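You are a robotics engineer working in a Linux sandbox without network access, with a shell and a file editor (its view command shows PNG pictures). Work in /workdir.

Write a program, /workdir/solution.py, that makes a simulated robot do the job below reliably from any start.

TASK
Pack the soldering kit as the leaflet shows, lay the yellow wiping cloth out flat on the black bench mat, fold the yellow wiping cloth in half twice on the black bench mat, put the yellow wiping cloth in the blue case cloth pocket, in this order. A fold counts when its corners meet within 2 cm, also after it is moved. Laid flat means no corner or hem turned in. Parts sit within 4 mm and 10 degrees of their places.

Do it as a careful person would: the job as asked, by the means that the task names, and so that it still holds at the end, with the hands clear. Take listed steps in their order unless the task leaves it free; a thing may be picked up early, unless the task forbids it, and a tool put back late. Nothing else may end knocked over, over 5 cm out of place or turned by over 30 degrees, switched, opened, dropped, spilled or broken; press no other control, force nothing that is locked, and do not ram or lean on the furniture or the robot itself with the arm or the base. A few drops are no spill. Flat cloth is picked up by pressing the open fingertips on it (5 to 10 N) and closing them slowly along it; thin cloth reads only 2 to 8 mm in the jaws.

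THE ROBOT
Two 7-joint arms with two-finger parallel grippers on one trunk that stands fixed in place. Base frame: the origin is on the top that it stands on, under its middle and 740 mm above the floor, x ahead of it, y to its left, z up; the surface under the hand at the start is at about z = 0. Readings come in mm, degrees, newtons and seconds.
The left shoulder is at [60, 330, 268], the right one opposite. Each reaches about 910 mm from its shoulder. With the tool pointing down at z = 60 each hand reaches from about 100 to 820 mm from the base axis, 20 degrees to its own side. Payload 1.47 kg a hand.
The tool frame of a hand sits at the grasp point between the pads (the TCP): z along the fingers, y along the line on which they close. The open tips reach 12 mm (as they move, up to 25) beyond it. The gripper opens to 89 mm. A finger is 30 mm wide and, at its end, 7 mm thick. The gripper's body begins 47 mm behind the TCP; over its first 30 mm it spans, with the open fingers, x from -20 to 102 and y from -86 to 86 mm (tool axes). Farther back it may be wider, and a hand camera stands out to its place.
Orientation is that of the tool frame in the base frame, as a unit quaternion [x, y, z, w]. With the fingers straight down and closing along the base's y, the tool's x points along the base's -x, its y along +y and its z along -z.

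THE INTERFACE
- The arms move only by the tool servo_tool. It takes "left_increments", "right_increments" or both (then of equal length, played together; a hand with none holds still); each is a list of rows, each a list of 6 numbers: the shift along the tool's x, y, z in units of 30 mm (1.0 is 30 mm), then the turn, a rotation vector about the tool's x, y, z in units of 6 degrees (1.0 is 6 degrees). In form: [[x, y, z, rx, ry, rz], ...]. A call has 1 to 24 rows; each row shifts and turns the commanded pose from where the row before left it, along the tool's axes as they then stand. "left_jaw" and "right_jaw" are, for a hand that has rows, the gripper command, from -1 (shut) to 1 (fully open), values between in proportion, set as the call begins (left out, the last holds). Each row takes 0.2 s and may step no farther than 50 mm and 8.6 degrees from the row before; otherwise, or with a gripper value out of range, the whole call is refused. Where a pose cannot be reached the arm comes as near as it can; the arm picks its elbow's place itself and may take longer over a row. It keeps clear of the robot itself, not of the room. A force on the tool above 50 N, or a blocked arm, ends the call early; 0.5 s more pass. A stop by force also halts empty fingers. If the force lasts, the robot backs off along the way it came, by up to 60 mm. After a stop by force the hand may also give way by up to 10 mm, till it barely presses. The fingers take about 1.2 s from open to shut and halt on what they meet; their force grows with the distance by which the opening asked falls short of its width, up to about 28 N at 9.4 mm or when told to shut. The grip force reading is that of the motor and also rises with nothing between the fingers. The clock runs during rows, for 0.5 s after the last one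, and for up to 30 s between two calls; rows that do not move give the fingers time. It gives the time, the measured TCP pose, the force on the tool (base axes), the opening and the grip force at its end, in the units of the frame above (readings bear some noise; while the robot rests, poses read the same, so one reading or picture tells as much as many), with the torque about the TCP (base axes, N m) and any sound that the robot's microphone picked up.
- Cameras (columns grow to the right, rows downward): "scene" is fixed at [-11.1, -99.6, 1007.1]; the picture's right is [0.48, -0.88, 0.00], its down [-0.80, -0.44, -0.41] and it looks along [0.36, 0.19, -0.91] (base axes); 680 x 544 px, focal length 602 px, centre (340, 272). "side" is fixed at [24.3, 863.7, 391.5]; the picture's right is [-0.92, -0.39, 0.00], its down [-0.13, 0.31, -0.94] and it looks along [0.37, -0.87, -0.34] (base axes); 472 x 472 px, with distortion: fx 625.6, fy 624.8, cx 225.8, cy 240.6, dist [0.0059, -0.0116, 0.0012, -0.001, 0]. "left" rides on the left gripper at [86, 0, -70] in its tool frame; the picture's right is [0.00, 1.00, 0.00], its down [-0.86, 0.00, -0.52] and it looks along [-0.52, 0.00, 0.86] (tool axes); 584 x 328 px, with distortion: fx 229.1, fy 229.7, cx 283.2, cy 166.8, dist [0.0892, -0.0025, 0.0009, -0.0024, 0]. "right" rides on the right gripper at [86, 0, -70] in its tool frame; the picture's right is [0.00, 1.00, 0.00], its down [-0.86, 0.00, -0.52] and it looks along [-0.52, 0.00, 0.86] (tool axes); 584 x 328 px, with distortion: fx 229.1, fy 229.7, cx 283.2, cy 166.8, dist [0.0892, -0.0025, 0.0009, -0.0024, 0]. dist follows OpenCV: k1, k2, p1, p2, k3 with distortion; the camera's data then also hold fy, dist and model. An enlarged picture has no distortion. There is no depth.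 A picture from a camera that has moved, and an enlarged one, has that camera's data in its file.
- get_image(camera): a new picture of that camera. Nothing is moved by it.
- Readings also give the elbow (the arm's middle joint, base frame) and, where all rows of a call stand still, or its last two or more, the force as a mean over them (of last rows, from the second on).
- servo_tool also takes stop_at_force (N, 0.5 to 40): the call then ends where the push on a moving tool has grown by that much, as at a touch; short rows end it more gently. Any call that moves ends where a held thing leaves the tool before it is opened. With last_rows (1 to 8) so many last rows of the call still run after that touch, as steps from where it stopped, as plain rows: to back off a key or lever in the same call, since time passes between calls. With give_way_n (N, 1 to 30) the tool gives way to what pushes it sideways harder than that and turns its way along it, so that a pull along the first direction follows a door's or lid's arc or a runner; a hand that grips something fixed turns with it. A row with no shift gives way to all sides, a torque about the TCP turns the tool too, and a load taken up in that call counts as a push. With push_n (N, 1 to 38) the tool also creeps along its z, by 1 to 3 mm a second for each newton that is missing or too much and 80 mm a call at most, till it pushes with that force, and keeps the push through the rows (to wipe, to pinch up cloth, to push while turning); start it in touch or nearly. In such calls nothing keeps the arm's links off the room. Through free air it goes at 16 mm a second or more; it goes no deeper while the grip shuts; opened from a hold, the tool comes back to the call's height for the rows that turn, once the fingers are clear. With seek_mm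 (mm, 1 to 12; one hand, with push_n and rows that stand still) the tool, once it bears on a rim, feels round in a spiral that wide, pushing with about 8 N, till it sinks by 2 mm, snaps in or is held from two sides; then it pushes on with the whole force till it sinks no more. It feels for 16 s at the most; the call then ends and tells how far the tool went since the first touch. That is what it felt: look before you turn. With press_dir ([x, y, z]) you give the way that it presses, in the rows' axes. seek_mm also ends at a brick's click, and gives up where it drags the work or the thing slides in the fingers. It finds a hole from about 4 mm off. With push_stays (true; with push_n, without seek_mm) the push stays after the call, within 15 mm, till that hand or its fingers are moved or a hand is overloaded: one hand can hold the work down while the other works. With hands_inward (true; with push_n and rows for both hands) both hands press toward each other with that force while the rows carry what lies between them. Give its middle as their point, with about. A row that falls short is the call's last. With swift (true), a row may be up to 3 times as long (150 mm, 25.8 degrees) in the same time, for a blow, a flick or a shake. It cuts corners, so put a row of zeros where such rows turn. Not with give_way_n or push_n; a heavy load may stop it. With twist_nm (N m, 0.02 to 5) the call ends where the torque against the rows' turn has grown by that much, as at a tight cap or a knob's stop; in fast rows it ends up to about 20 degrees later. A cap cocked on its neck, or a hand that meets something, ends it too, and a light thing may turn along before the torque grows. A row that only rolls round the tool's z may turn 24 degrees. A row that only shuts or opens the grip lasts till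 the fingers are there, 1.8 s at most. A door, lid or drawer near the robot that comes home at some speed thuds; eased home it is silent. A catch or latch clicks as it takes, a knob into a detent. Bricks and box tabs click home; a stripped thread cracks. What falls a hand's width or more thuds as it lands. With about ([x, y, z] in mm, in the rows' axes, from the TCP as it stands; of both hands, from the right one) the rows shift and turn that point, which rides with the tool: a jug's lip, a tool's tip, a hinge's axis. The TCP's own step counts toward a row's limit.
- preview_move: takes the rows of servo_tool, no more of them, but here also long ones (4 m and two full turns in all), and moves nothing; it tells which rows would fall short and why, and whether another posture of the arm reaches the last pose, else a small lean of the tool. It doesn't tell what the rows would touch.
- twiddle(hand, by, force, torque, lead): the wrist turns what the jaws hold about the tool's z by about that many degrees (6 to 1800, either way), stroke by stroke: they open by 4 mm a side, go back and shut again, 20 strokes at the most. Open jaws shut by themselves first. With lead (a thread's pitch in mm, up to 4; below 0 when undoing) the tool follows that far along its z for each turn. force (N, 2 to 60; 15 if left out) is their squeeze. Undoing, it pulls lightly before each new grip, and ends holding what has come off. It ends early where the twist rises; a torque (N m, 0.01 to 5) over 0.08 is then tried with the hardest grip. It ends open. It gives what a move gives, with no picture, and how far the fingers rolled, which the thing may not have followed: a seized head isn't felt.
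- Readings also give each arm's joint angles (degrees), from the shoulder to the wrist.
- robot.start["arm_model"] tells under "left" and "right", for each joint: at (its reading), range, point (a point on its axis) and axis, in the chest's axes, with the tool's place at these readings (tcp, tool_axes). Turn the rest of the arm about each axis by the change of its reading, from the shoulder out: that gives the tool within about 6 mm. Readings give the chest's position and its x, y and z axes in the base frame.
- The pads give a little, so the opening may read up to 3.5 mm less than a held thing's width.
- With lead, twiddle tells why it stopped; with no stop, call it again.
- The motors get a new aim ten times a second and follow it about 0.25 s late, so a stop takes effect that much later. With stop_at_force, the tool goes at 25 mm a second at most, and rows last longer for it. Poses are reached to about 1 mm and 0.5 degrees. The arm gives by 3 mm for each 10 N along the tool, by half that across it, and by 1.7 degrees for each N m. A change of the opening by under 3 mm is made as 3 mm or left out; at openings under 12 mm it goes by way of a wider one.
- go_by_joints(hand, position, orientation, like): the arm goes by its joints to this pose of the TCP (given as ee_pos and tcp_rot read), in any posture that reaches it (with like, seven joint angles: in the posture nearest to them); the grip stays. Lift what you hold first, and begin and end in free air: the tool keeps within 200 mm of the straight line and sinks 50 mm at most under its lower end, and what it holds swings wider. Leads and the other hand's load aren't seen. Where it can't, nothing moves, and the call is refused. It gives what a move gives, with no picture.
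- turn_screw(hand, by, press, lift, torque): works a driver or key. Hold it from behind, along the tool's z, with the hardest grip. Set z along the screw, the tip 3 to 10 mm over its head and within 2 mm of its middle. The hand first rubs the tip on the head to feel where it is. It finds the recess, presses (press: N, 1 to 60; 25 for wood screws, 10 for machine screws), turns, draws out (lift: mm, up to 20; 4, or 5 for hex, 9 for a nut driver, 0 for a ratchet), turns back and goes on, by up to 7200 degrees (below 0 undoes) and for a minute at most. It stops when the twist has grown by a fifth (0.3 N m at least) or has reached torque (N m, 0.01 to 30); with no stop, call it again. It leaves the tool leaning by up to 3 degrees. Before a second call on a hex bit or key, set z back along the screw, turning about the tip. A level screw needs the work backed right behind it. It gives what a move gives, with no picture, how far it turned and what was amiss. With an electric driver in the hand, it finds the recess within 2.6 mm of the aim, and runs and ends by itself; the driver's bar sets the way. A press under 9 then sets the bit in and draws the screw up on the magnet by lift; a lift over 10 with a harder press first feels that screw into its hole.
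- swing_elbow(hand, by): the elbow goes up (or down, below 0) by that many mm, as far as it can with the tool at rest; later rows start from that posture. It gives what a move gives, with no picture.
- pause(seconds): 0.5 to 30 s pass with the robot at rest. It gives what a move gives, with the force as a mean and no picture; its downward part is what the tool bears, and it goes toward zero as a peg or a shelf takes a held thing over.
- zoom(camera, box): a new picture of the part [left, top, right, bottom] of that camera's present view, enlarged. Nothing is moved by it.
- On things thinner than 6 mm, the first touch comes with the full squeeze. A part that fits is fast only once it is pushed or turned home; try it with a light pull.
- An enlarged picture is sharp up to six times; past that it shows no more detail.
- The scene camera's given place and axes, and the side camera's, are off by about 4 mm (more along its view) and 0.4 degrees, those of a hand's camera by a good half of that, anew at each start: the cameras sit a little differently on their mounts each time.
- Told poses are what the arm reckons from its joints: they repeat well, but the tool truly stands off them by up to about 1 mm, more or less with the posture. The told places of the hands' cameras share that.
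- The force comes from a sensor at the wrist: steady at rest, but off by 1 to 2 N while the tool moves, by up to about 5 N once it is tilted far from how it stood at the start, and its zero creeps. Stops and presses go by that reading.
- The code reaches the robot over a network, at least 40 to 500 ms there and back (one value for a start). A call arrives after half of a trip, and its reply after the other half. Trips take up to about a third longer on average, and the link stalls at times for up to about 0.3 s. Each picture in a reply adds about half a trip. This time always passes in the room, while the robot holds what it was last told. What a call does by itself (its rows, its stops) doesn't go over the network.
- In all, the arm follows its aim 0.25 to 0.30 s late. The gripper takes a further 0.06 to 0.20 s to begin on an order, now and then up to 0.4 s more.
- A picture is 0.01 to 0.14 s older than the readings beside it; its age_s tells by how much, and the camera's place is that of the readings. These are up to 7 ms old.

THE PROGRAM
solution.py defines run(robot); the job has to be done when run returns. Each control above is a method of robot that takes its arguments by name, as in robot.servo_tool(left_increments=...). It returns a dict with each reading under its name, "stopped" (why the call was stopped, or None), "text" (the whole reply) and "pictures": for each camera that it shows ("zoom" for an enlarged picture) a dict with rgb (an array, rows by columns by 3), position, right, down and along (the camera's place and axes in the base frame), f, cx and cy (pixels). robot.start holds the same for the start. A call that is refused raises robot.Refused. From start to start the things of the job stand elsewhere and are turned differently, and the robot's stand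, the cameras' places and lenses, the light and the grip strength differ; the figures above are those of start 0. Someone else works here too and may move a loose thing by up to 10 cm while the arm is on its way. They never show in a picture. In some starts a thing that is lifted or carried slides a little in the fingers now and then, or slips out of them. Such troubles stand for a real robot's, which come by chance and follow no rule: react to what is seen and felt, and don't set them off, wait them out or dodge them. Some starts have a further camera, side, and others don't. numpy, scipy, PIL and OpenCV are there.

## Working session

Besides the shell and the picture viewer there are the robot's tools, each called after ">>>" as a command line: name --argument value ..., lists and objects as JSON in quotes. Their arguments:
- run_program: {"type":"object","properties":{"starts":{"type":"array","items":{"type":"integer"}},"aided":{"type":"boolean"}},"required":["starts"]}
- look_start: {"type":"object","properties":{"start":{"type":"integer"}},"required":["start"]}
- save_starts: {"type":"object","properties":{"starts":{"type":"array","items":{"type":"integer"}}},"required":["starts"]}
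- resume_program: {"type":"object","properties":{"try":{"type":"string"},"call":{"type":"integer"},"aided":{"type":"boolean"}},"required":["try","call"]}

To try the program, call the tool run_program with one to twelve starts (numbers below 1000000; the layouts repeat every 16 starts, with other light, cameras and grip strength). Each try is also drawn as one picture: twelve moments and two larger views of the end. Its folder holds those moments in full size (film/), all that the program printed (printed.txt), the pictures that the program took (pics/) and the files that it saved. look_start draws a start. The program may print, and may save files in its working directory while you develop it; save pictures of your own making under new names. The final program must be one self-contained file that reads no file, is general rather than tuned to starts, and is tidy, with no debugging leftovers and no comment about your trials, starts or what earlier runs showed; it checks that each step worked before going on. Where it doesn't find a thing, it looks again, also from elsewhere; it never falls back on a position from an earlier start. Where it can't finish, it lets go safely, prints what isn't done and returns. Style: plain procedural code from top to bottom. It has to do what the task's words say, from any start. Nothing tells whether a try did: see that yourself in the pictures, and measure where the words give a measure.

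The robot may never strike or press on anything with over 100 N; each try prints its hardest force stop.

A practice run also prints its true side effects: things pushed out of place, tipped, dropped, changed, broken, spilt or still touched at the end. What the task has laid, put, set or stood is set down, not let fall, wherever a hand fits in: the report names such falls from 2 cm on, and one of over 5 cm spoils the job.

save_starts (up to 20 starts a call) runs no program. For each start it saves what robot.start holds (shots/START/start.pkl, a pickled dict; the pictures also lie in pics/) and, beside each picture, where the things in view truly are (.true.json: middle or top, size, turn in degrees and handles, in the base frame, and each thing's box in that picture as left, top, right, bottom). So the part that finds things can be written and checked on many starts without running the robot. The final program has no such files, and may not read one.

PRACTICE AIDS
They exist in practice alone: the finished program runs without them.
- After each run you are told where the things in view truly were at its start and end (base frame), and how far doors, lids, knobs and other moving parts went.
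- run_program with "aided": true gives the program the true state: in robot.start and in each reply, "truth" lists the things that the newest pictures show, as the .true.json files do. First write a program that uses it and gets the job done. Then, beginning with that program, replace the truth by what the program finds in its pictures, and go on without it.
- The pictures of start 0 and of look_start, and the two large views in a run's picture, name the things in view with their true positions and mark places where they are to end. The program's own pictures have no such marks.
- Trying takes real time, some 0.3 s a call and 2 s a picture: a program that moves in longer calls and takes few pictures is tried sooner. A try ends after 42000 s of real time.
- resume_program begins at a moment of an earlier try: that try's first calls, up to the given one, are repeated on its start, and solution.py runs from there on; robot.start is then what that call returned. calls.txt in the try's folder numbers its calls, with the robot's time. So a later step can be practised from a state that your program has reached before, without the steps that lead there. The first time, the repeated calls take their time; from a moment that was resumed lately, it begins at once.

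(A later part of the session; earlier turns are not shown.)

```bash
cd /workdir; cat src/g_cloth.py
```

```text
# ---------------------------------------------------------------- seeing the cloth

# Places on the cloth are (x, y) in the mat's frame.
CLOTH_DEPTH, CLOTH_WIDTH = 275, 335
LAYER = 1.5
NEAR_LEFT, NEAR_RIGHT, FAR_RIGHT, FAR_LEFT = range(4)
CORNER_SIGNS = np.array([[-1, 1], [-1, -1], [1, -1], [1, 1]])
POCKET_X = (HIGH_FOAM_X[1], CASE_HALF[0] - CASE_WALL)


def off_mat(job, places, height):
    """Places in the mat's frame, as points of the base frame."""
    places = np.asarray(places, float)
    return apply(job['mat'], np.concatenate([places, np.full(places.shape[:-1] + (1,), height)], -1))


def cloth_mask(view):
    """The pixels that have the hue of most of the yellow in a view; this leaves out yellowish wood."""
    yellow = mask(view, 'yellow') > .5
    hue = cv2.cvtColor(view['rgb'], cv2.COLOR_RGB2HSV)[..., 0]
    return (yellow & (np.abs(hue - np.median(hue[yellow] if yellow.any() else 0)) < 5.5)).astype(np.float32)


def cloth_rim(job, view):
    """The rim of the largest yellow patch in a view, or None."""
    plan = bench_map(view, cloth_mask(view), BENCH_CORNER, tuple(BENCH_SIZE // 2), 2, 5) > .5
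    for operation in (cv2.MORPH_CLOSE, cv2.MORPH_OPEN):
        plan = cv2.morphologyEx(plan.astype(np.uint8), operation, np.ones((3, 3)))
    rim = max(cv2.findContours(plan, cv2.RETR_EXTERNAL, cv2.CHAIN_APPROX_NONE)[0], key=cv2.contourArea, default=None)
    if rim is None or cv2.contourArea(rim) < 1500:
        return None
    rim = rim[:, 0, ::-1] * 2.0 + BENCH_CORNER
    return apply(np.linalg.inv(job['mat']), np.c_[rim, np.zeros(len(rim))])[:, :2]


def look_at_cloth(job):
    """The cloth's rim as seen from above, with the hands out of the way."""
    park(job)
    rim = cloth_rim(job, take(job, 'scene'))
    if rim is not None:
        rim = cloth_rim(job, take(job, 'scene', off_mat(job, np.r_[rim - 25, rim + 25], 5)))
    for view in lookouts(job) if rim is None else ():
        rim = cloth_rim(job, view)
        if rim is not None:
            break
    if rim is None:
        raise Unfinished('the cloth was not found')
    log('cloth', corners_of(rim).astype(int).tolist(), '%.3f' % share_of(rim), truth_cloth(job))
    return rim


def corners_of(rim):
    return rim[(rim @ CORNER_SIGNS.T).argmax(0)]


def side_length(rim, first, second):
    corners = corners_of(rim)
    return np.linalg.norm(corners[first] - corners[second])


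def share_of(rim):
    """The area within the rim, as a share of the whole cloth's."""
    return cv2.contourArea(rim.astype(np.float32)) / (CLOTH_DEPTH * CLOTH_WIDTH)


def hem_at(rim, first, second, inset):
    """The place on the side between two corners that lies inset from the first, and the way into the cloth there."""
    start, end = (rim @ CORNER_SIGNS.T).argmax(0)[[first, second]]
    ring, end = np.roll(rim, -start, 0), (end - start) % len(rim)
    side = ring[:end + 1] if end < len(rim) / 2 else np.r_[ring[:1], ring[:end - 1:-1]]
    near = side[np.argsort(np.abs(np.linalg.norm(side - side[0], axis=1) - inset))[:14]]
    place = near.mean(0)
    inward = np.linalg.svd(near - place)[2][1]
    return place, inward * np.sign(inward @ (rim.mean(0) - place))


def middle_of(rim, first, second):
    """The middle of the side between two corners, and the way into the cloth square to that side."""
    corners = corners_of(rim)
    place = hem_at(rim, first, second, side_length(rim, first, second) / 2)[0]
    inward = unit(corners[second] - corners[first]) @ [[0, 1], [-1, 0]]
    return place, inward * np.sign(inward @ (rim.mean(0) - place))


def is_on_mat(rim):
    return (np.abs(rim) < np.add(MAT_HALF, 3)).all()


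# ---------------------------------------------------------------- handling the cloth

INWARD = {'left': 90, 'right': -90}


def tips_at(job, hand, place, height, yaw, width=0, slant=(0, 0)):
    """The stance with the fingertips' middle over a place and their lowest point at a height.

    The wrist leans by the slant along x and y, and also away from its own shoulder if it is close to that.
    """
    place = off_mat(job, place, height)
    x, y = stretch(hand, place)
    ahead = math.degrees(math.asin(np.clip((math.sqrt(max(0, 245 ** 2 - y * y)) - x) / WRIST, 0, .7)))
    lean = Rotation.from_rotvec([-slant[1], slant[0] + ahead, 0], degrees=True).as_matrix()
    rotation = job['mat'][:3, :3] @ lean @ turn('z', yaw) @ DOWN
    place[2] += FINGER_HALF * abs(rotation[2, 0]) + (width / 2 + 7) * abs(rotation[2, 1])
    return stance_of(frame(place - rotation[:, 2] * tip_reach(width), rotation), hand)


def yaw_along(way, near):
    """The yaw, near a given one, at which the fingers close along a way."""
    return (math.degrees(math.atan2(-way[0], way[1])) - near + 90) % 180 - 90 + near


def sweep(job, legs, **options):
    """Takes the hands through legs, each a number of rows and their stances. Returns whether they got through."""
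    paths = {hand: [stance(job, hand)] for hand in legs[0][1]}
    for rows, goals in legs:
        spans = [np.abs(goals[hand] - path[-1]) for hand, path in paths.items()]
        rows = max(rows, *(math.ceil(max(np.linalg.norm(span[:3]) / 45, span[3:].sum() / 7.5)) for span in spans))
        for hand, path in paths.items():
            path += list(np.linspace(path[-1], goals[hand], rows + 1)[1:])
    through = not follow(job, {hand: path[1:] for hand, path in paths.items()}, **options) and arrived(job, legs[-1][1])
    if not through:
        log('  OFF', job['reading']['stopped'], {hand: stance(job, hand) - goal for hand, goal in legs[-1][1].items()})
    return through


def come_over(job, goals, width):
    """Brings the hands from above to these stances. Returns whether they got there."""
    set_jaws(job, goals, width)
    for lift, speed in ((150, 220), (25, 220), (0, 100)):
        lifted = {hand: goal + lift * UP for hand, goal in goals.items()}
        if move(job, lifted, speed) or not arrived(job, lifted):
            log('  OFF', lift, job['reading']['stopped'], {hand: stance(job, hand) - goal for hand, goal in lifted.items()})
            return False
    return True


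def lift_off(job, hands):
    move(job, {hand: stance(job, hand) + 140 * UP for hand in hands}, 180)


def release(job, goals, width):
    """Opens the fingers on the way to these stances and lifts them off the cloth."""
    sweep(job, [(3, goals), (1, goals)], **jaws(goals, width))
    lift_off(job, goals)


def let_cloth_go(job, hands):
    """Breaks off a step: lowers what the hands still hold onto the mat and opens them."""
    if any(1.2 < opening(job, hand) < 15 and stance(job, hand)[2] > 70 for hand in hands):
        move(job, {hand: stance(job, hand) + (60 - stance(job, hand)[2]) * UP for hand in hands}, stop_at_force=6)
    set_jaws(job, hands, 55)
    lift_off(job, hands)


def drag(job, place, way):
    """Presses on the cloth with the shut fingers of the better placed hand and draws it along."""
    hand = min(HANDS, key=lambda each: abs(np.linalg.norm(stretch(each, off_mat(job, place, 0))) - 450))
    yaw = 0 if place[0] > 0 else 180 * SIDE[hand]
    if come_over(job, {hand: tips_at(job, hand, place, 8, yaw)}, 0):
        hold_still(job, [hand], 4, push_n=5)
        step = np.r_[job['mat'][:3, :2] @ way, 0, 0, 0] / 10
        stopped = follow(job, {hand: stance(job, hand) + np.outer(range(1, 11), step)}, push_n=5)
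        log('  drag', hand, way, stopped)
    lift_off(job, [hand])


def lift_pinch(job, hands):
    """Tightens a slack pinch and lifts it a little. Returns whether each hand holds cloth."""
    slack = [hand for hand in hands if job['reading'][hand + '_grasp_force'] < 12]
    if slack:
        set_jaws(job, slack, max(opening(job, hand) for hand in slack) + 4)
        set_jaws(job, slack, 0)
    move(job, {hand: stance(job, hand) + 14 * UP for hand in hands}, 60)
    log('  pinched', len(slack), [(opening(job, hand), job['reading'][hand + '_grasp_force']) for hand in hands])
    return all(opening(job, hand) > 1.2 for hand in hands)


def pinch_hems(job, hems, yaws, layers, width):
    """With one finger on the cloth and one beside it, each hand gathers a hem. Returns whether all hold it."""
    slant = math.degrees(math.atan((LAYER * layers - .4) / (width + 7)))
    outside = 3.5 + .7 * layers
    goals = {hand: tips_at(job, hand, place + (width / 2 - outside) * inward, 4 + 2 * layers,
                           yaw_along(inward, yaws[hand]), width, -slant * inward)
             for hand, (place, inward) in hems.items()}
    if not come_over(job, goals, width):
        return False
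    hold_still(job, hems, 3, push_n=8)
    steps = {hand: np.r_[job['mat'][:3, :2] @ inward * (width / 2 - 3) / 3, 0, 0, V['roll'] * (layers == 2) / 3] for hand, (_, inward) in hems.items()}
    follow(job, {hand: stance(job, hand) + np.outer([1, 2, 3], steps[hand]) for hand in hems}, push_n=8, **jaws(hems, 0))
    return lift_pinch(job, hems)


def pinch_face(job, places, yaws, width):
    """With both fingers on the cloth, each hand gathers a crease. Returns whether all hold it."""
    if not come_over(job, {hand: tips_at(job, hand, place, 7, yaws[hand], width) for hand, place in places.items()}, width):
        return False
    hold_still(job, places, 3, push_n=7)
    hold_still(job, places, 3, push_n=7, **jaws(places, 0))
    return lift_pinch(job, places)


def pair_at(job, half, x, y, height, width=0):
    """Both hands' stances, half a span to either side of a place."""
    return {hand: tips_at(job, hand, (x, y + SIDE[hand] * half), height, INWARD[hand], width) for hand in HANDS}


# ---------------------------------------------------------------- laying out, folding and stowing the cloth

def spread_far_hem(job, rim):
    """Draws the far left corner out till the far hem has its whole length."""
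    for _ in range(4):
        lack = CLOTH_WIDTH - side_length(rim, FAR_LEFT, FAR_RIGHT)
        if lack < 12:
            break
        place, inward = hem_at(rim, FAR_LEFT, NEAR_LEFT, 21)
        drag(job, place + 4 * inward, (-8, min(lack, 130) + 15))
        rim = look_at_cloth(job)
    if side_length(rim, FAR_LEFT, FAR_RIGHT) < 290:
        raise Unfinished('the cloth could not be spread')
    return rim


def hang_and_lay(job, rim, width):
    """Lifts the cloth by its far corners till it hangs, and lays it down from its near hem on."""
    hems = {'left': hem_at(rim, FAR_LEFT, FAR_RIGHT, 18), 'right': hem_at(rim, FAR_RIGHT, FAR_LEFT, 18)}
    left, right = (hems[hand][0] for hand in HANDS)
    at = functools.partial(pair_at, job, np.linalg.norm(left - right) / 2 - 1)
    y, hang = (left[1] + right[1]) / 2, CLOTH_DEPTH - 27
    if (pinch_hems(job, hems, INWARD, 1, width)
            and sweep(job, [(4, at(68, y, 110)), (7, at(-12, y, hang + 35)), (6, at(-42, 0, hang + 35)),
                            (5, at(-150, 0, hang + 25)), (2, at(-150, 0, hang + 20))])
            and sweep(job, [(2, at(-140, 0, hang - 3)), (12, at(54, 0, 50)), (5, at(109, 0, 20))])):
        release(job, at(119, 0, 20, 60), 60)
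    else:
        let_cloth_go(job, HANDS)


def is_flat(rim):
    sides = [side_length(rim, corner, (corner + 1) % 4) for corner in range(4)]
    return is_on_mat(rim) and share_of(rim) > .975 and (sides > np.tile([CLOTH_WIDTH - 10, CLOTH_DEPTH - 19], 2)).all()


def lay_flat(job):
    """Returns the rim of the cloth that lies flat on the mat."""
    rim = look_at_cloth(job)
    for width in (38, 45, 35, 41):
        hang_and_lay(job, spread_far_hem(job, rim), width)
        rim = look_at_cloth(job)
        for _ in range(2):
            lack = CLOTH_WIDTH - side_length(rim, NEAR_LEFT, NEAR_RIGHT)
            if 6 < lack < 45 and share_of(rim) > .92:
                drag(job, corners_of(rim)[NEAR_RIGHT] + [22, 10], (-3, -lack - 10))
                rim = look_at_cloth(job)
        if is_flat(rim):
            return rim
    raise Unfinished('the cloth does not lie flat')


def hang_and_double(job, rim, width):
    """Lifts the cloth by its midline till both halves hang, and lays it down from its hems on."""
    corners, places = corners_of(rim), {}
    for hand, corner in (('left', NEAR_LEFT), ('right', NEAR_RIGHT)):
        x = corners[corner, 0] + CLOTH_DEPTH / 2
        places[hand] = np.array([x, SIDE[hand] * ((SIDE[hand] * rim[np.abs(rim[:, 0] - x) < 12, 1]).max() - 19)])
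    across = places['left'] - places['right']
    at = functools.partial(pair_at, job, np.linalg.norm(across) / 2 - 1)
    hang, x, aside = (CLOTH_DEPTH - width) / 2, 122, V['shift']
    if (pinch_face(job, places, {hand: yaw_along(across, 0) + INWARD[hand] for hand in HANDS}, width)
            and sweep(job, [(8, at((places['left'][0] + places['right'][0]) / 2, 0, hang + 25)),
                            (6, at(x, -aside / 2, hang + 25)), (2, at(x, -aside / 2, hang + 20))])
            and sweep(job, [(2, at(x - 13, -aside / 2, hang - 3)), (8, at(x - hang + 18, aside / 2, 35)),
                            (4, at(x - hang - 22, aside / 2, 12))])):
        release(job, at(x - hang - 37, aside / 2, 11, width + 3), width + 3)
    else:
        let_cloth_go(job, HANDS)


def lies_behind(job, hand, place):
    """Whether the hand's camera still shows cloth at a place."""
    view = take(job, hand)
    patch = off_mat(job, place + lattice(range(-9, 10, 3), range(-4, 5, 2)), MAT_TOP + LAYER)
    share = sample(mask(view, 'yellow'), project(view, patch)).mean()
    log('  behind', float(share), truth_cloth(job))
    return share > .5


def hang_and_loop(job, rim, width):
    """Lifts the doubled cloth by its right end, trails it out to the left and brings that end back onto the other."""
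    place, inward = middle_of(rim, NEAR_RIGHT, FAR_RIGHT)
    hang, x, y = CLOTH_WIDTH - width + 8 + V['hang'], 68, -165

    def at(place_y, height, opened=0, place_x=x):
        return {'right': tips_at(job, 'right', (place_x, place_y), height, 0, opened)}
    end, end_x = y + V['land'], x + V['landx']
    if (pinch_hems(job, {'right': (place, inward)}, {'right': 0}, 2, width)
            and not lies_behind(job, 'right', place + 14 * inward)
            and sweep(job, [(5, at(y + 70, 120, 0, place[0])), (6, at(y + 10, hang - 40)), (6, at(y, hang + 22)), (2, at(y, hang + 18))])
            and not log('  hanging', truth_cloth(job, 'right'))
            and sweep(job, [(3, at(y + 25, hang - 2)), (3, at(y + 65, hang - 30)), (10, at(y + 240, 100)), (5, at(y + 305, 65))])
            and sweep(job, [(4, at(y + 250, 110)), (5, at(end + 120, 125))])
            and not log('  back', truth_cloth(job, 'right'))
            and sweep(job, [(6, at(end + 30, 60, 0, end_x)), (4, at(end, 28, 0, end_x))])
            and not log('  held', truth_cloth(job, 'right'))):
        release(job, at(end - 8, 28, 62, end_x), 62)
    else:
        let_cloth_go(job, ['right'])


def fold(job, rim, act, widths, size):
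    """Has the cloth folded in half, to about this size. Returns its new rim."""
    before = share_of(rim)
    for width in widths:
        act(job, rim, width)
        rim = look_at_cloth(job)
        if share_of(rim) < .8 * before:
            break
    sides = [side_length(rim, corner, (corner + 1) % 4) for corner in range(4)]
    log('FOLDED', np.array(sides))
    if not is_on_mat(rim) or share_of(rim) > .65 * before:
        raise Unfinished('the cloth is not folded')
    return rim


def pocket_frame(job):
    """The middle of the case's pocket, in the mat's frame."""
    return np.linalg.inv(job['mat']) @ job['case'] @ frame((np.mean(POCKET_X), 0, 0))


def draw_into_pocket(job, rim, width):
    """Takes the folded cloth by its last fold and draws it low over the case's wall into the pocket."""
    place, inward = middle_of(rim, NEAR_LEFT, FAR_LEFT)
    pocket = pocket_frame(job)

    def at(x, y, height, opened=0):
        return {'left': tips_at(job, 'left', apply(pocket, (x, y, 0))[:2], height, 180 + heading(pocket), opened)}
    x, y, _ = apply(np.linalg.inv(pocket), np.r_[place, 0])
    if (pinch_hems(job, {'left': (place, inward)}, {'left': 180}, 4, width)
            and sweep(job, [(4, at(x + 5, y - 20, 57)), (8, at(-12, -150, 72)), (6, at(-4, -70, 72)), (7, at(0, 20, 62)),
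                            (5, at(0, 62, 24))])):
        release(job, at(0, 66, 24, 50), 50)
    else:
        let_cloth_go(job, ['left'])


def stow(job, rim):
    for width in (48, 55, 45):
        draw_into_pocket(job, rim, width)
        rim = look_at_cloth(job)
        local = apply(np.linalg.inv(pocket_frame(job)), np.c_[rim, np.zeros(len(rim))])
        if (np.abs(local[:, :2]) < [np.ptp(POCKET_X) / 2 + 8, CASE_HALF[1] + 4]).all():
            return
        if not is_on_mat(rim):
            break
    raise Unfinished('the cloth is not in the pocket')


def fold_and_stow(job):
    job['mat'] = surer((job['mat'], .3), find_mat(take(job, 'scene', block_around(job['mat'], np.add(MAT_HALF, 60), 5)), job['case']))[0]
    rim = lay_flat(job)
    rim = fold(job, rim, hang_and_double, (41, 45, 38), (CLOTH_DEPTH / 2, CLOTH_WIDTH))
    rim = fold(job, rim, hang_and_loop, (V['W2'], 55, 48), (CLOTH_DEPTH / 2, CLOTH_WIDTH / 2))
    stow(job, rim)
```

```bash
cd /workdir; cat src/d_motion.py src/y_run.py src/z_dev.py build.sh
```

```text
# ---------------------------------------------------------------- moving the hands

HANDS = ('left', 'right')
SIDE = {'left': 1, 'right': -1}
DOWN = np.diag([-1.0, 1, -1])
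FULL_OPENING = 89
FINGER_HALF = 15
WRIST = 267
REST_JOINTS = [33, -42, -52, 112, -32, 96, -163]
UP = np.array([0, 0, 1.0, 0, 0, 0])


class Unfinished(Exception):
    """A step can't be done; the text tells what is left."""


def other(hand):
    return 'right' if hand == 'left' else 'left'


def pose_of(stance):
    x, y, z, yaw, tilt, roll = stance
    return frame((x, y, z), turn('ZXY', (yaw, roll, tilt)) @ DOWN)


def stance_of(pose, hand):
    """The stance for a tool pose, with the yaw within the range of that hand's wrist."""
    yaw, roll, tilt = Rotation.from_matrix(pose[:3, :3] @ DOWN).as_euler('ZXY', degrees=True)
    yaw = SIDE[hand] * ((SIDE[hand] * yaw + 70) % 360 - 70)
    return np.r_[pose[:3, 3], yaw, tilt, roll]


def tool(job, hand):
    reading = job['reading']
    return frame(reading[hand + '_ee_pos'], Rotation.from_quat(reading[hand + '_tcp_rot']).as_matrix())


def stance(job, hand):
    return stance_of(tool(job, hand), hand)


def opening(job, hand):
    return job['reading'][hand + '_opening']


def tip_reach(width):
    """How far the fingertips reach beyond the TCP at an opening."""
    return math.sqrt(55 ** 2 - (width / 2 - 9) ** 2) - 30


def rows_through(stances):
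    poses = [pose_of(each) for each in stances]
    steps = [np.linalg.inv(a) @ b for a, b in zip(poses, poses[1:])]
    return [[*map(float, step[:3, 3] / 30), *map(float, Rotation.from_matrix(step[:3, :3]).as_rotvec(degrees=True) / 6)]
            for step in steps]


def follow(job, paths, **options):
    """Plays each hand's stances, one a row. Returns why it was stopped, or None."""
    rows = {hand: rows_through([stance(job, hand), *path]) for hand, path in paths.items()}
    for first in range(0, max(map(len, rows.values())), 24):
        calls = {hand + '_increments': each[first:first + 24] for hand, each in rows.items()}
        job['reading'] = job['robot'].servo_tool(**calls, **options)
        if job['reading']['stopped']:
            return job['reading']['stopped']
    return None


def move(job, goals, speed=150, **options):
    """Takes each hand straight to its stance, easing in and out."""
    starts = {hand: stance(job, hand) for hand in goals}
    spans = [np.abs(goals[hand] - starts[hand]) for hand in goals]
    count = math.ceil(max(max(np.linalg.norm(span[:3]) / (speed * .2), span[3:].sum() / 6.5) for span in spans) + .01)
    if 'stop_at_force' in options or count < 3:
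        shares = np.arange(1, count + 1) / count
    else:
        pace = np.r_[.3, .7, np.ones(count - 2), .7, .3]
        shares = np.cumsum(pace) / pace.sum()
    return follow(job, {hand: starts[hand] + np.outer(shares, goals[hand] - starts[hand]) for hand in goals}, **options)


def jaws(hands, width):
    """The options of a call that send these hands' fingers to an opening."""
    return {hand + '_jaw': float(np.clip(2 * width / FULL_OPENING - 1, -1, 1)) for hand in hands}


def hold_still(job, hands, rows, **options):
    job['reading'] = job['robot'].servo_tool(**{hand + '_increments': [[0.0] * 6] * rows for hand in hands}, **options)


def set_jaws(job, hands, width):
    hold_still(job, hands, 1, **jaws(hands, width))


def hindrance(job, hand, stances):
    """None if the arm can follow these stances from where it is, else 'end' or 'way'."""
    path = [stance(job, hand)]
    for goal in stances:
        count = math.ceil(np.abs(goal - path[-1])[3:].sum() / 70 + .01)
        path += list(np.linspace(path[-1], goal, count + 1)[1:])
    try:
        text = job['robot'].preview_move(**{hand + '_increments': rows_through(path)[:24]})['text']
    except job['robot'].Refused:
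        return 'way'
    if 'fall short' not in text:
        return None
    log('   cannot', hand, [list(map(int, each)) for each in stances[-2:]], text[:200])
    return 'end' if 'no clear posture' in text else 'way'


def first_in_reach(job, hand, ways, before=(), after=()):
    """The first of these ways that the arm can follow, or None."""
    for way in ways:
        reason = hindrance(job, hand, [*before, *way, *after])
        if reason != 'way':
            return None if reason else way
    return None


# ---------------------------------------------------------------- keeping clear

def hand_boxes(width):
    """The gripper, its camera and the wrist as (low, high) corners in the tool frame."""
    half, tip = width / 2, tip_reach(width)
    fingers = [[(-FINGER_HALF, half, tip - 25), (FINGER_HALF, half + 9, tip)],
               [(-FINGER_HALF, half, tip - 48), (FINGER_HALF, half + 15, tip - 25)],
               [(-FINGER_HALF, half, -85), (FINGER_HALF, half + 41, tip - 48)]]
    mirrored = [[(low[0], -high[1], low[2]), (high[0], -low[1], high[2])] for low, high in fingers]
    body = [[(-20, -55, -80), (20, 55, -47)], [(-38, -58, -150), (38, 58, -80)], [(-55, -55, -300), (55, 55, -150)],
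            [(68, -18, -100), (102, 18, -50)], [(30, -10, -135), (80, 10, -80)]]
    return np.array(fingers + mirrored + body, float)


def box_corners(boxes):
    return np.array([lattice(*box.T) for box in boxes])


def surface(name):
    """Points all over a part, in its own frame."""
    x, y, z = PARTS[name]['size']
    heights = np.linspace(0, z, int(z // 10) + 2)
    if is_round(name):
        return np.vstack([lathe(*[(h, x / 2) for h in heights])[::2], lathe((z, x / 5))[::8]])
    return lattice(np.linspace(-x / 2, x / 2, 5), np.linspace(-y / 2, y / 2, 10), heights)


def case_surface():
    points = lattice(np.linspace(-CASE_HALF[0], CASE_HALF[0], 37), np.linspace(-CASE_HALF[1], CASE_HALF[1], 23), [0])
    points[:, 2] = case_height(points)
    return points


def case_height(points):
    """The height of the case's foam, walls or pocket floor at places in its own frame."""
    x, y = points[..., 0], points[..., 1]
    pocket = (x > HIGH_FOAM_X[1] + 4) & (x < CASE_HALF[0] - CASE_WALL) & (np.abs(y) < CASE_HALF[1] - CASE_WALL)
    return np.select([pocket, x > HIGH_FOAM_X[0] - 4], [CASE_FLOOR, CASE_RIM], LOW_FOAM + CASE_RIM - HIGH_FOAM)


def leaflet_surface():
    """The space of the leaflet, which leans back from the mat's far edge, in the mat's frame."""
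    points = lattice([0], np.arange(-230, 221, 15), np.arange(0, 271, 15))
    points[:, 0] = MAT_HALF[0] + 5 + .48 * points[:, 2]
    return points


def obstacles(job, but=None):
    clouds = [job['cloth']]
    if job['case'] is not None:
        clouds += [apply(job['case'], case_surface()), apply(job['mat'], leaflet_surface())]
    return np.vstack(clouds + [apply(pose, surface(name)) for name, pose in job['parts'].items() if name != but])


def gap(pose, boxes, points):
    """The least distance of boxes that ride with the tool from the points and the bench."""
    local = (points - pose[:3, 3]) @ pose[:3, :3]
    local = local[(np.abs(local - [0, 0, -100]) < [150, 130, 240]).all(1)]
    outside = np.maximum(np.maximum(boxes[:, :1] - local, local - boxes[:, 1:]), 0)
    middles, halves = boxes.mean(1), np.ptp(boxes, axis=1) / 2
    lowest = (apply(pose, middles)[:, 2] - halves @ np.abs(pose[2, :3])).min() - MAT_TOP
    return min(np.linalg.norm(outside, axis=2).min(initial=50), lowest)


def route(start, goal, boxes, points, via=None):
    """The lowest clear way up, across and down from one stance to another."""
    for height in np.arange(max(start[2], goal[2]), 400, 12):
        corners = [np.r_[each[:2], height, each[3:]] for each in (start, goal)]
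        if via is not None:
            corners.insert(1, np.r_[via, height, (start[3:] + goal[3:]) / 2])
        legs = [np.linspace(a, b, int(np.abs(b - a).sum() / 25) + 2) for a, b in zip(corners, corners[1:])]
        if all(gap(pose_of(each), boxes, points) > 12 for each in np.vstack(legs)):
            break
    return corners + [goal]


def stretch(hand, place):
    """The way from a hand's shoulder to a place, seen from above."""
    return np.asarray(place)[:2] - [60, 330 * SIDE[hand]]


def wrist_way(hand, each):
    return stretch(hand, apply(pose_of(each), [0, 0, -WRIST]))


def round_shoulder(hand, start, goal):
    """A via that keeps the wrist off its own shoulder, or None if the straight way does."""
    shares = np.linspace(0, 1, 11)[:, None]
    ways = np.array([wrist_way(hand, each) for each in start + shares * (goal - start)])
    radii = np.linalg.norm(ways, axis=1)
    if radii.min() > min(215, radii[0] - 8, radii[-1] - 8):
        return None
    return (start[:2] + goal[:2]) / 2 + unit(ways[5]) * max(250 - radii[5], 20)


def routes(hand, start, goal, boxes, points, vias=()):
    """Routes in order of preference: low and short ones first, then ones that bend away from the arm's foot."""
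    def cost(way):
        return way[0][2] + .2 * np.linalg.norm(np.diff(np.array(way)[:, :2], axis=0), axis=1).sum()
    ways = [route(start, goal, boxes, points, via) for via in (round_shoulder(hand, start, goal), *vias)]
    ways = [way for way in ways if way is ways[0] or all(round_shoulder(hand, *leg) is None for leg in zip(way, way[1:]))]
    yield from sorted(ways, key=cost)[:2]
    middle = (start[:2] + goal[:2]) / 2
    for shift in ((70, -30), (130, -90)):
        yield route(start, goal, boxes, points, middle + np.array(shift) * [1, SIDE[hand]])


def arrived(job, goals):
    return all(np.abs(stance(job, hand) - goal).max() < 5 for hand, goal in goals.items())


def go_along(job, hand, stances, speed=200):
    """Returns whether the hand got to each of the stances in turn."""
    for goal in stances:
        if np.abs(goal - stance(job, hand)).max() > 2:
            if move(job, {hand: goal}, speed) or not arrived(job, {hand: goal}):
                log('  OFF', job['reading']['stopped'], stance(job, hand), goal)
                return False
    return True


def travel(job, hand, goal):
    """Takes an empty hand to a stance by a clear route. Returns whether it got there."""
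    goal = np.array(goal, float)
    ways = routes(hand, stance(job, hand), goal, hand_boxes(opening(job, hand)), obstacles(job))
    return go_along(job, hand, next(ways))


def parking(hand):
    return np.array([330, 590 * SIDE[hand], 370, 30 * SIDE[hand], 0, 0], float)


def park(job, hands=HANDS):
    """Raises the hands and takes them out to the sides, clear of the work and of the cameras."""
    for hand in hands:
        here = stance(job, hand)
        if here[2] < 250:
            travel(job, hand, np.r_[np.clip(here[0], 300, 400), here[1], 260, here[3], 0, 0])
    goals = {hand: parking(hand) for hand in hands if np.abs(stance(job, hand) - parking(hand)).max() > 10}
    if goals:
        move(job, goals, 220)
    for hand in hands:
        if np.abs(np.subtract(job['reading'][hand + '_joint angles'], REST_JOINTS)).max() > 40:
            rest = pose_of(parking(hand))
            log('  rewinding', hand, job['reading'][hand + '_joint angles'])
            try:
                job['reading'] = job['robot'].go_by_joints(
                    hand=hand, position=rest[:3, 3].tolist(), like=REST_JOINTS,
                    orientation=Rotation.from_matrix(rest[:3, :3]).as_quat().tolist())
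            except job['robot'].Refused as refusal:
                log('  refused', refusal)
                continue


# ---------------------------------------------------------------- the job

def begin(robot):
    """What the program knows, as it stands at the start."""
    job = dict(robot=robot, reading=robot.start, gains={}, mounts={}, cameras={}, parts={}, packed=[], dropped=set(),
               cloth=np.empty((0, 3)), case=None, mat=None)
    for camera in ('scene', *HANDS):
        picture = robot.start['pictures'][camera]
        job['gains'][camera], job['mounts'][camera] = white_gains(picture['rgb']), np.eye(4)
        whole = job['cameras'][camera] = prepare(picture, job['gains'][camera], np.eye(4))
        if camera in HANDS:
            whole['pose'] = np.linalg.inv(tool(job, camera)) @ whole['pose']
    return job


def let_go(job):
    """Lowers whatever a hand still holds till it rests, and opens that hand."""
    for hand in HANDS:
        if opening(job, hand) > 1.2 and job['reading'][hand + '_grasp_force'] > 8:
            here = stance(job, hand)
            move(job, {hand: here + (25 - here[2]) * UP}, stop_at_force=4)
            set_jaws(job, [hand], opening(job, hand) + GRIP_MARGIN)
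            lift_off(job, [hand])


def run(robot):
    job = begin(robot)
    try:
        pack_kit(job)
        park(job)
        pickle.dump({k: v for k, v in job.items() if k != 'robot'}, open('job.pkl', 'wb')); log('PACKED')
        fold_and_stow(job)
        log('DONE')
    except (Unfinished, robot.Refused) as problem:
        print('Not done:', problem); log('NOT DONE', problem)
        let_go(job)
    park(job)


import pickle, traceback, time, os
np.set_printoptions(precision=1, suppress=True, linewidth=200)
_T0 = time.time()
_STATE = {}
def log(*a):
    with open('log.txt', 'a') as f:
        print('[%4d %5.1f #%d]' % (time.time() - _T0, _STATE.get('time', 0), _STATE.get('n', 0)), *[round(x, 2) if isinstance(x, float) else x for x in a], file=f)
def start_number():
    return int(os.getcwd().split('start')[-1].split('_')[0].split('/')[0])
class Spy:
    def __init__(self, robot):
        self.robot, self.start, self.Refused = robot, robot.start, robot.Refused
    def __getattr__(self, name):
        def call(**k):
            t = time.time()
            _STATE['n'] = _STATE.get('n', 0) + 1
            r = getattr(self.robot, name)(**k)
            _STATE['last'] = r
            _STATE['time'] = r.get('time', _STATE.get('time', 0))
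            with open('spy.txt', 'a') as f:
                print('#%d %s real %.1f sim %.1f' % (_STATE['n'], name, time.time() - t, _STATE['time']), {a: (len(b) if 'incr' in a else b) for a, b in k.items()},
                      r['text'].replace('\n', ' | ') if name not in ('get_image', 'zoom') else '', file=f)
            if r.get('truth'):
                with open('truth.txt', 'a') as f:
                    print(_STATE['n'], repr([(t['name'], t.get('centre', t.get('top')), t.get('yaw'), t.get('tilt'), t.get('own_corners')) for t in r['truth']]), file=f)
            return r
        return call
_run = run
V = dict(shift=30, roll=0, hang=0, land=66, landx=8, W2=50)
def run(robot):
    k = start_number() // 16
    V.update(VARIANTS[k % len(VARIANTS)]); log('V', V)
    try: _run(Spy(robot))
    except Exception: log(traceback.format_exc())
VARIANTS = [{}]
def truth_cloth(job, camera=None):
    r = job['robot'].get_image(camera=camera) if camera else _STATE.get('last', {})
    for t in r.get('truth') or []:
        if t['name'] == 'yellow wiping cloth':
            c = np.array(t['own_corners']) - [*job['mat'][:2, 3], 0]
            return 'T %s %s' % (c.round().astype(int).tolist(), t.get('lies_open'))
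    return ''
#!/bin/sh
# build.sh [extra file]: development build (with logging); the final one leaves out z_dev
cd /workdir; cat src/[a-z]_*.py $1 > solution.py; python3 -c "import solution"
```

```bash
cd /workdir; for s in 5 14 15 0; do echo "== $s"; sed -n '/PACKED/,$p' runs/035_start$s/log.txt | cut -c1-230; done
```

```text
== 5
[1347 445.3 #292] PACKED
[1354 445.3 #295] cloth [[-158, -153], [-168, -333], [101, -363], [111, -131]] 0.626 T [[-158, -155, 3], [-168, -336, 1], [104, -366, 1], [112, -132, 3]] 0.64
[1420 459.5 #301]   drag right (-8, np.float64(117.78458276849926)) None
[1459 467.9 #307] cloth [[-140, -129], [-154, -321], [119, -351], [101, -15]] 0.783 T [[-134, -153, 3], [-154, -324, 1], [121, -355, 1], [103, -16, 4]] 0.81
[1546 483.0 #314]   pinched 0 [(2.5, 27.6), (2.5, 27.9)]
[1707 506.2 #325] cloth [[-140, 168], [-144, -149], [125, -169], [127, 166]] 0.981 T [[-138, 169, 3], [-144, -150, 3], [126, -169, 3], [129, 168, 3]] 0.99
[1781 525.1 #332]   drag left (-3, np.float64(-26.974843762321257)) None
[1803 531.1 #335]   OFF None [ 270.  -316.4  260.   179.8    0.     0.2] [ 300.  -317.   260.   179.8    0.     0. ]
[1826 538.1 #339] cloth [[-144, 160], [-142, -175], [125, -173], [125, 162]] 0.995 T [[-144, 161, 4], [-144, -175, 3], [128, -172, 3], [126, 163, 3]] 1.0
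[2002 560.5 #348]   pinched 2 [(2.5, 20.9), (2.5, 22.6)]
[2146 581.8 #359] cloth [[-28, 184], [-26, -145], [105, -149], [105, 176]] 0.493 T [[93, 176, 10], [101, -149, 3], [106, -152, 3], [96, 180, 27]] 0.51
[2146 581.8 #359] FOLDED [330.  132.1 326.  134.2]
[2277 598.9 #368]   pinched 1 [(3.2, 17.4)]
[2282 598.9 #369]   behind 0.42 T [[95, 174, 10], [84, -140, 20], [83, -146, 17], [99, 178, 25]] 0.48
[2350 604.0 #371]   hanging T [[124, -179, 3], [118, -191, 317], [117, -198, 319], [129, -165, 13]] 0.06
[2453 612.1 #374]   back T [[96, -152, 3], [118, -2, 128], [118, -9, 133], [118, -115, 8]] 0.28
[2494 615.4 #376]   held T [[96, -153, 3], [128, -119, 28], [121, -127, 28], [118, -115, 8]] 0.29
[2531 624.0 #382] cloth [[-10, 18], [-12, -137], [137, -133], [133, 20]] 0.275 T [[96, -153, 3], [139, -116, 3], [134, -129, 4], [119, -115, 3]] 0.29
[2531 624.0 #382] FOLDED [156.  150.1 154.1 144. ]
[2629 641.3 #390]   pinched 0 [(7.2, 23.5)]
[2813 662.0 #400] cloth [[41, 424], [37, 264], [175, 268], [179, 424]] 0.267 T [[156, 253, 5], [189, 295, 5], [185, 277, 5], [176, 268, 9]] 0.28
[2813 662.0 #400] DONE
== 14
[1602 499.0 #305] PACKED
[1609 499.0 #308] cloth [[-113, -128], [-129, -318], [138, -348], [152, -120]] 0.629 T [[-113, -129, 3], [-130, -319, 1], [142, -349, 1], [153, -120, 4]] 0.64
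[1669 513.3 #314]   drag right (-8, np.float64(121.57057982825424)) None
[1699 522.4 #320] cloth [[-101, -106], [-115, -318], [156, -340], [145, -6]] 0.818 T [[-99, -131, 3], [-116, -319, 1], [160, -341, 1], [145, -4, 4]] 0.84
[1867 544.5 #329]   pinched 1 [(2.4, 27.5), (2.8, 4.5)]
[2032 567.7 #340] cloth [[-140, 175], [-143, -146], [122, -168], [127, 169]] 0.977 T [[-140, 175, 6], [-144, -146, 3], [125, -166, 3], [129, 168, 3]] 0.98
[2095 584.9 #347]   drag left (-3, np.float64(-22.975156237907697)) None
[2133 597.4 #354] cloth [[-144, 167], [-145, -166], [122, -170], [123, 163]] 0.998 T [[-145, 166, 10], [-145, -167, 3], [125, -168, 3], [123, 166, 3]] 1.0
[2315 618.5 #363]   pinched 1 [(2.4, 27.9), (2.4, 20.2)]
[2458 638.7 #374] cloth [[-28, 185], [-31, -150], [100, -154], [103, 183]] 0.505 T [[104, 186, 3], [99, -151, 3], [102, -153, 3], [102, 182, 5]] 0.53
[2458 638.7 #374] FOLDED [336.  132.1 338.  132. ]
[2523 652.3 #381]   pinched 0 [(10.8, 25.1)]
[2527 652.3 #382]   behind 0.47 T [[104, 186, 3], [77, -143, 7], [82, -146, 3], [102, 182, 5]] 0.49
[2576 657.4 #384]   hanging T [[103, -143, 3], [104, -200, 290], [96, -210, 298], [109, -154, 10]] 0.08
[2663 665.5 #387]   back T [[101, -143, 3], [102, -15, 107], [96, -24, 111], [104, -143, 5]] 0.23
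[2697 668.7 #389]   held T [[101, -143, 3], [97, -102, 8], [114, -124, 4], [104, -143, 5]] 0.21
[2758 677.4 #395] cloth [[19, 15], [40, -156], [104, -154], [125, 31]] 0.201 T [[101, -143, 3], [102, -103, 5], [129, -121, 3], [104, -143, 5]] 0.22
[2758 677.4 #395] FOLDED [173.2  64.  187.3 107.2]
[2900 698.7 #405]   pinched 1 [(5.2, 27.7)]
[3066 718.8 #415] cloth [[54, 429], [55, 261], [117, 239], [164, 435]] 0.217 T [[118, 240, 5], [160, 300, 5], [165, 287, 5], [132, 268, 5]] 0.23
[3066 718.8 #415] DONE
== 15
[1233 405.6 #244] PACKED
[1240 405.6 #247] cloth [[-146, -147], [-154, -323], [115, -351], [123, -119]] 0.624 T [[-147, -149, 3], [-154, -328, 1], [119, -355, 1], [124, -120, 4]] 0.64
[1318 418.8 #253]   drag right (-8, np.float64(117.86210994324955)) None
[1355 427.0 #259] cloth [[-120, -127], [-132, -313], [139, -339], [115, -5]] 0.780 T [[-121, -146, 3], [-132, -317, 1], [144, -342, 1], [116, -5, 4]] 0.79
[1428 440.6 #266]   pinched 0 [(2.4, 27.5), (2.4, 27.7)]
[1626 462.5 #275]   rewinding left [74.9, -79.8, -40.6, 105.1, -60.4, 132.6, -133.6]
[1634 464.3 #278] cloth [[-136, 172], [-142, -147], [125, -169], [125, 168]] 0.968 T [[-137, 173, 4], [-142, -149, 3], [127, -167, 3], [127, 168, 3]] 0.98
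[1699 480.9 #285]   drag left (-3, np.float64(-24.943754942978842)) None
[1742 493.0 #292] cloth [[-140, 166], [-142, -169], [127, -169], [119, 166]] 0.982 T [[-141, 166, 6], [-141, -171, 3], [127, -167, 3], [121, 167, 3]] 0.98
[1924 515.3 #301]   pinched 2 [(2.4, 23.0), (2.4, 20.9)]
[2077 535.4 #312] cloth [[-28, 182], [-28, -155], [103, -151], [99, 186]] 0.495 T [[101, 185, 3], [101, -153, 3], [105, -153, 3], [103, 183, 3]] 0.52
[2077 535.4 #312] FOLDED [338.  132.1 338.  128.1]
[2155 548.8 #319]   pinched 0 [(4.0, 8.8)]
[2159 548.8 #320]   behind 0.13 T [[101, 185, 3], [74, -135, 19], [82, -141, 18], [103, 183, 3]] 0.48
[2216 553.7 #322]   hanging T [[116, -159, 3], [120, -184, 315], [128, -189, 314], [123, -164, 9]] 0.06
[2328 561.5 #325]   back T [[112, -146, 7], [119, 3, 129], [130, 1, 129], [121, -134, 9]] 0.28
[2370 564.6 #327]   held T [[111, -146, 6], [122, -119, 32], [131, -119, 23], [121, -134, 10]] 0.25
[2412 572.7 #333] cloth [[0, 20], [-8, -131], [139, -121], [131, 16]] 0.250 T [[111, -146, 5], [136, -123, 3], [146, -112, 3], [122, -134, 7]] 0.26
[2412 572.7 #333] FOLDED [152.2 148.3 138.2 132.1]
[2508 588.8 #341]   pinched 0 [(5.6, 20.7)]
[2705 608.7 #351] cloth [[53, 436], [39, 278], [177, 278], [179, 430]] 0.250 T [[162, 264, 5], [188, 292, 5], [191, 296, 5], [177, 277, 10]] 0.25
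[2705 608.7 #351] DONE
== 0
[1612 535.2 #302] PACKED
[1619 535.2 #305] cloth [[-148, -146], [-154, -324], [115, -351], [123, -119]] 0.624 T [[-149, -147, 3], [-156, -326, 1], [117, -353, 1], [122, -118, 4]] 0.64
[1684 551.0 #311]   drag right (-8, np.float64(117.86210994324946)) None
[1716 560.8 #317] cloth [[-124, -124], [-136, -314], [137, -341], [113, -7]] 0.783 T [[-125, -145, 3], [-138, -316, 1], [138, -343, 1], [113, -6, 4]] 0.81
[1789 575.8 #324]   pinched 0 [(2.4, 27.6), (2.4, 28.1)]
[1964 599.1 #335] cloth [[-135, 167], [-140, -146], [129, -167], [128, 170]] 0.968 T [[-137, 167, 3], [-141, -146, 3], [129, -168, 3], [128, 167, 3]] 0.98
[2042 617.8 #342]   drag left (-3, np.float64(-30.97452332653006)) None
[2084 630.8 #349] cloth [[-137, 167], [-140, -166], [129, -167], [124, 168]] 0.989 T [[-138, 169, 4], [-141, -167, 3], [129, -168, 3], [125, 165, 4]] 0.99
[2264 653.4 #358]   pinched 2 [(2.4, 21.9), (2.4, 24.5)]
[2450 674.7 #369] cloth [[-25, 184], [-26, -153], [107, -153], [102, 184]] 0.493 T [[95, 180, 4], [106, -148, 3], [107, -153, 4], [98, 182, 15]] 0.51
[2450 674.7 #369] FOLDED [338.  134.  338.1 128. ]
[2516 689.8 #376]   pinched 0 [(8.8, 22.7)]
[2521 689.8 #377]   behind 0.01 T [[95, 180, 4], [90, -142, 16], [85, -145, 16], [98, 182, 15]] 0.47
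[2567 695.1 #379]   hanging T [[94, -104, 3], [43, -251, 174], [119, -191, 324], [86, -196, 10]] 0.14
[2647 703.5 #382]   back T [[94, -105, 3], [-9, 2, 3], [110, -12, 137], [105, -151, 3]] 0.24
[2682 707.0 #384]   held T [[94, -105, 3], [-8, 1, 3], [125, -121, 29], [105, -151, 3]] 0.23
[2736 716.6 #390] cloth [[-18, 16], [33, -133], [105, -151], [128, 26]] 0.210 T [[94, -106, 3], [-8, 2, 3], [123, -119, 3], [105, -153, 3]] 0.23
[2736 716.6 #390] FOLDED [158.8  74.2 179.4 146.3]
[2848 735.8 #398]   pinched 0 [(6.7, 27.9)]
[3030 757.4 #408] cloth [[56, 446], [32, 236], [160, 256], [174, 434]] 0.252 T [[54, 222, 47], [75, 428, 23], [177, 286, 5], [156, 253, 10]] 0.27
[3030 757.4 #408] NOT DONE the cloth is not in the pocket
```

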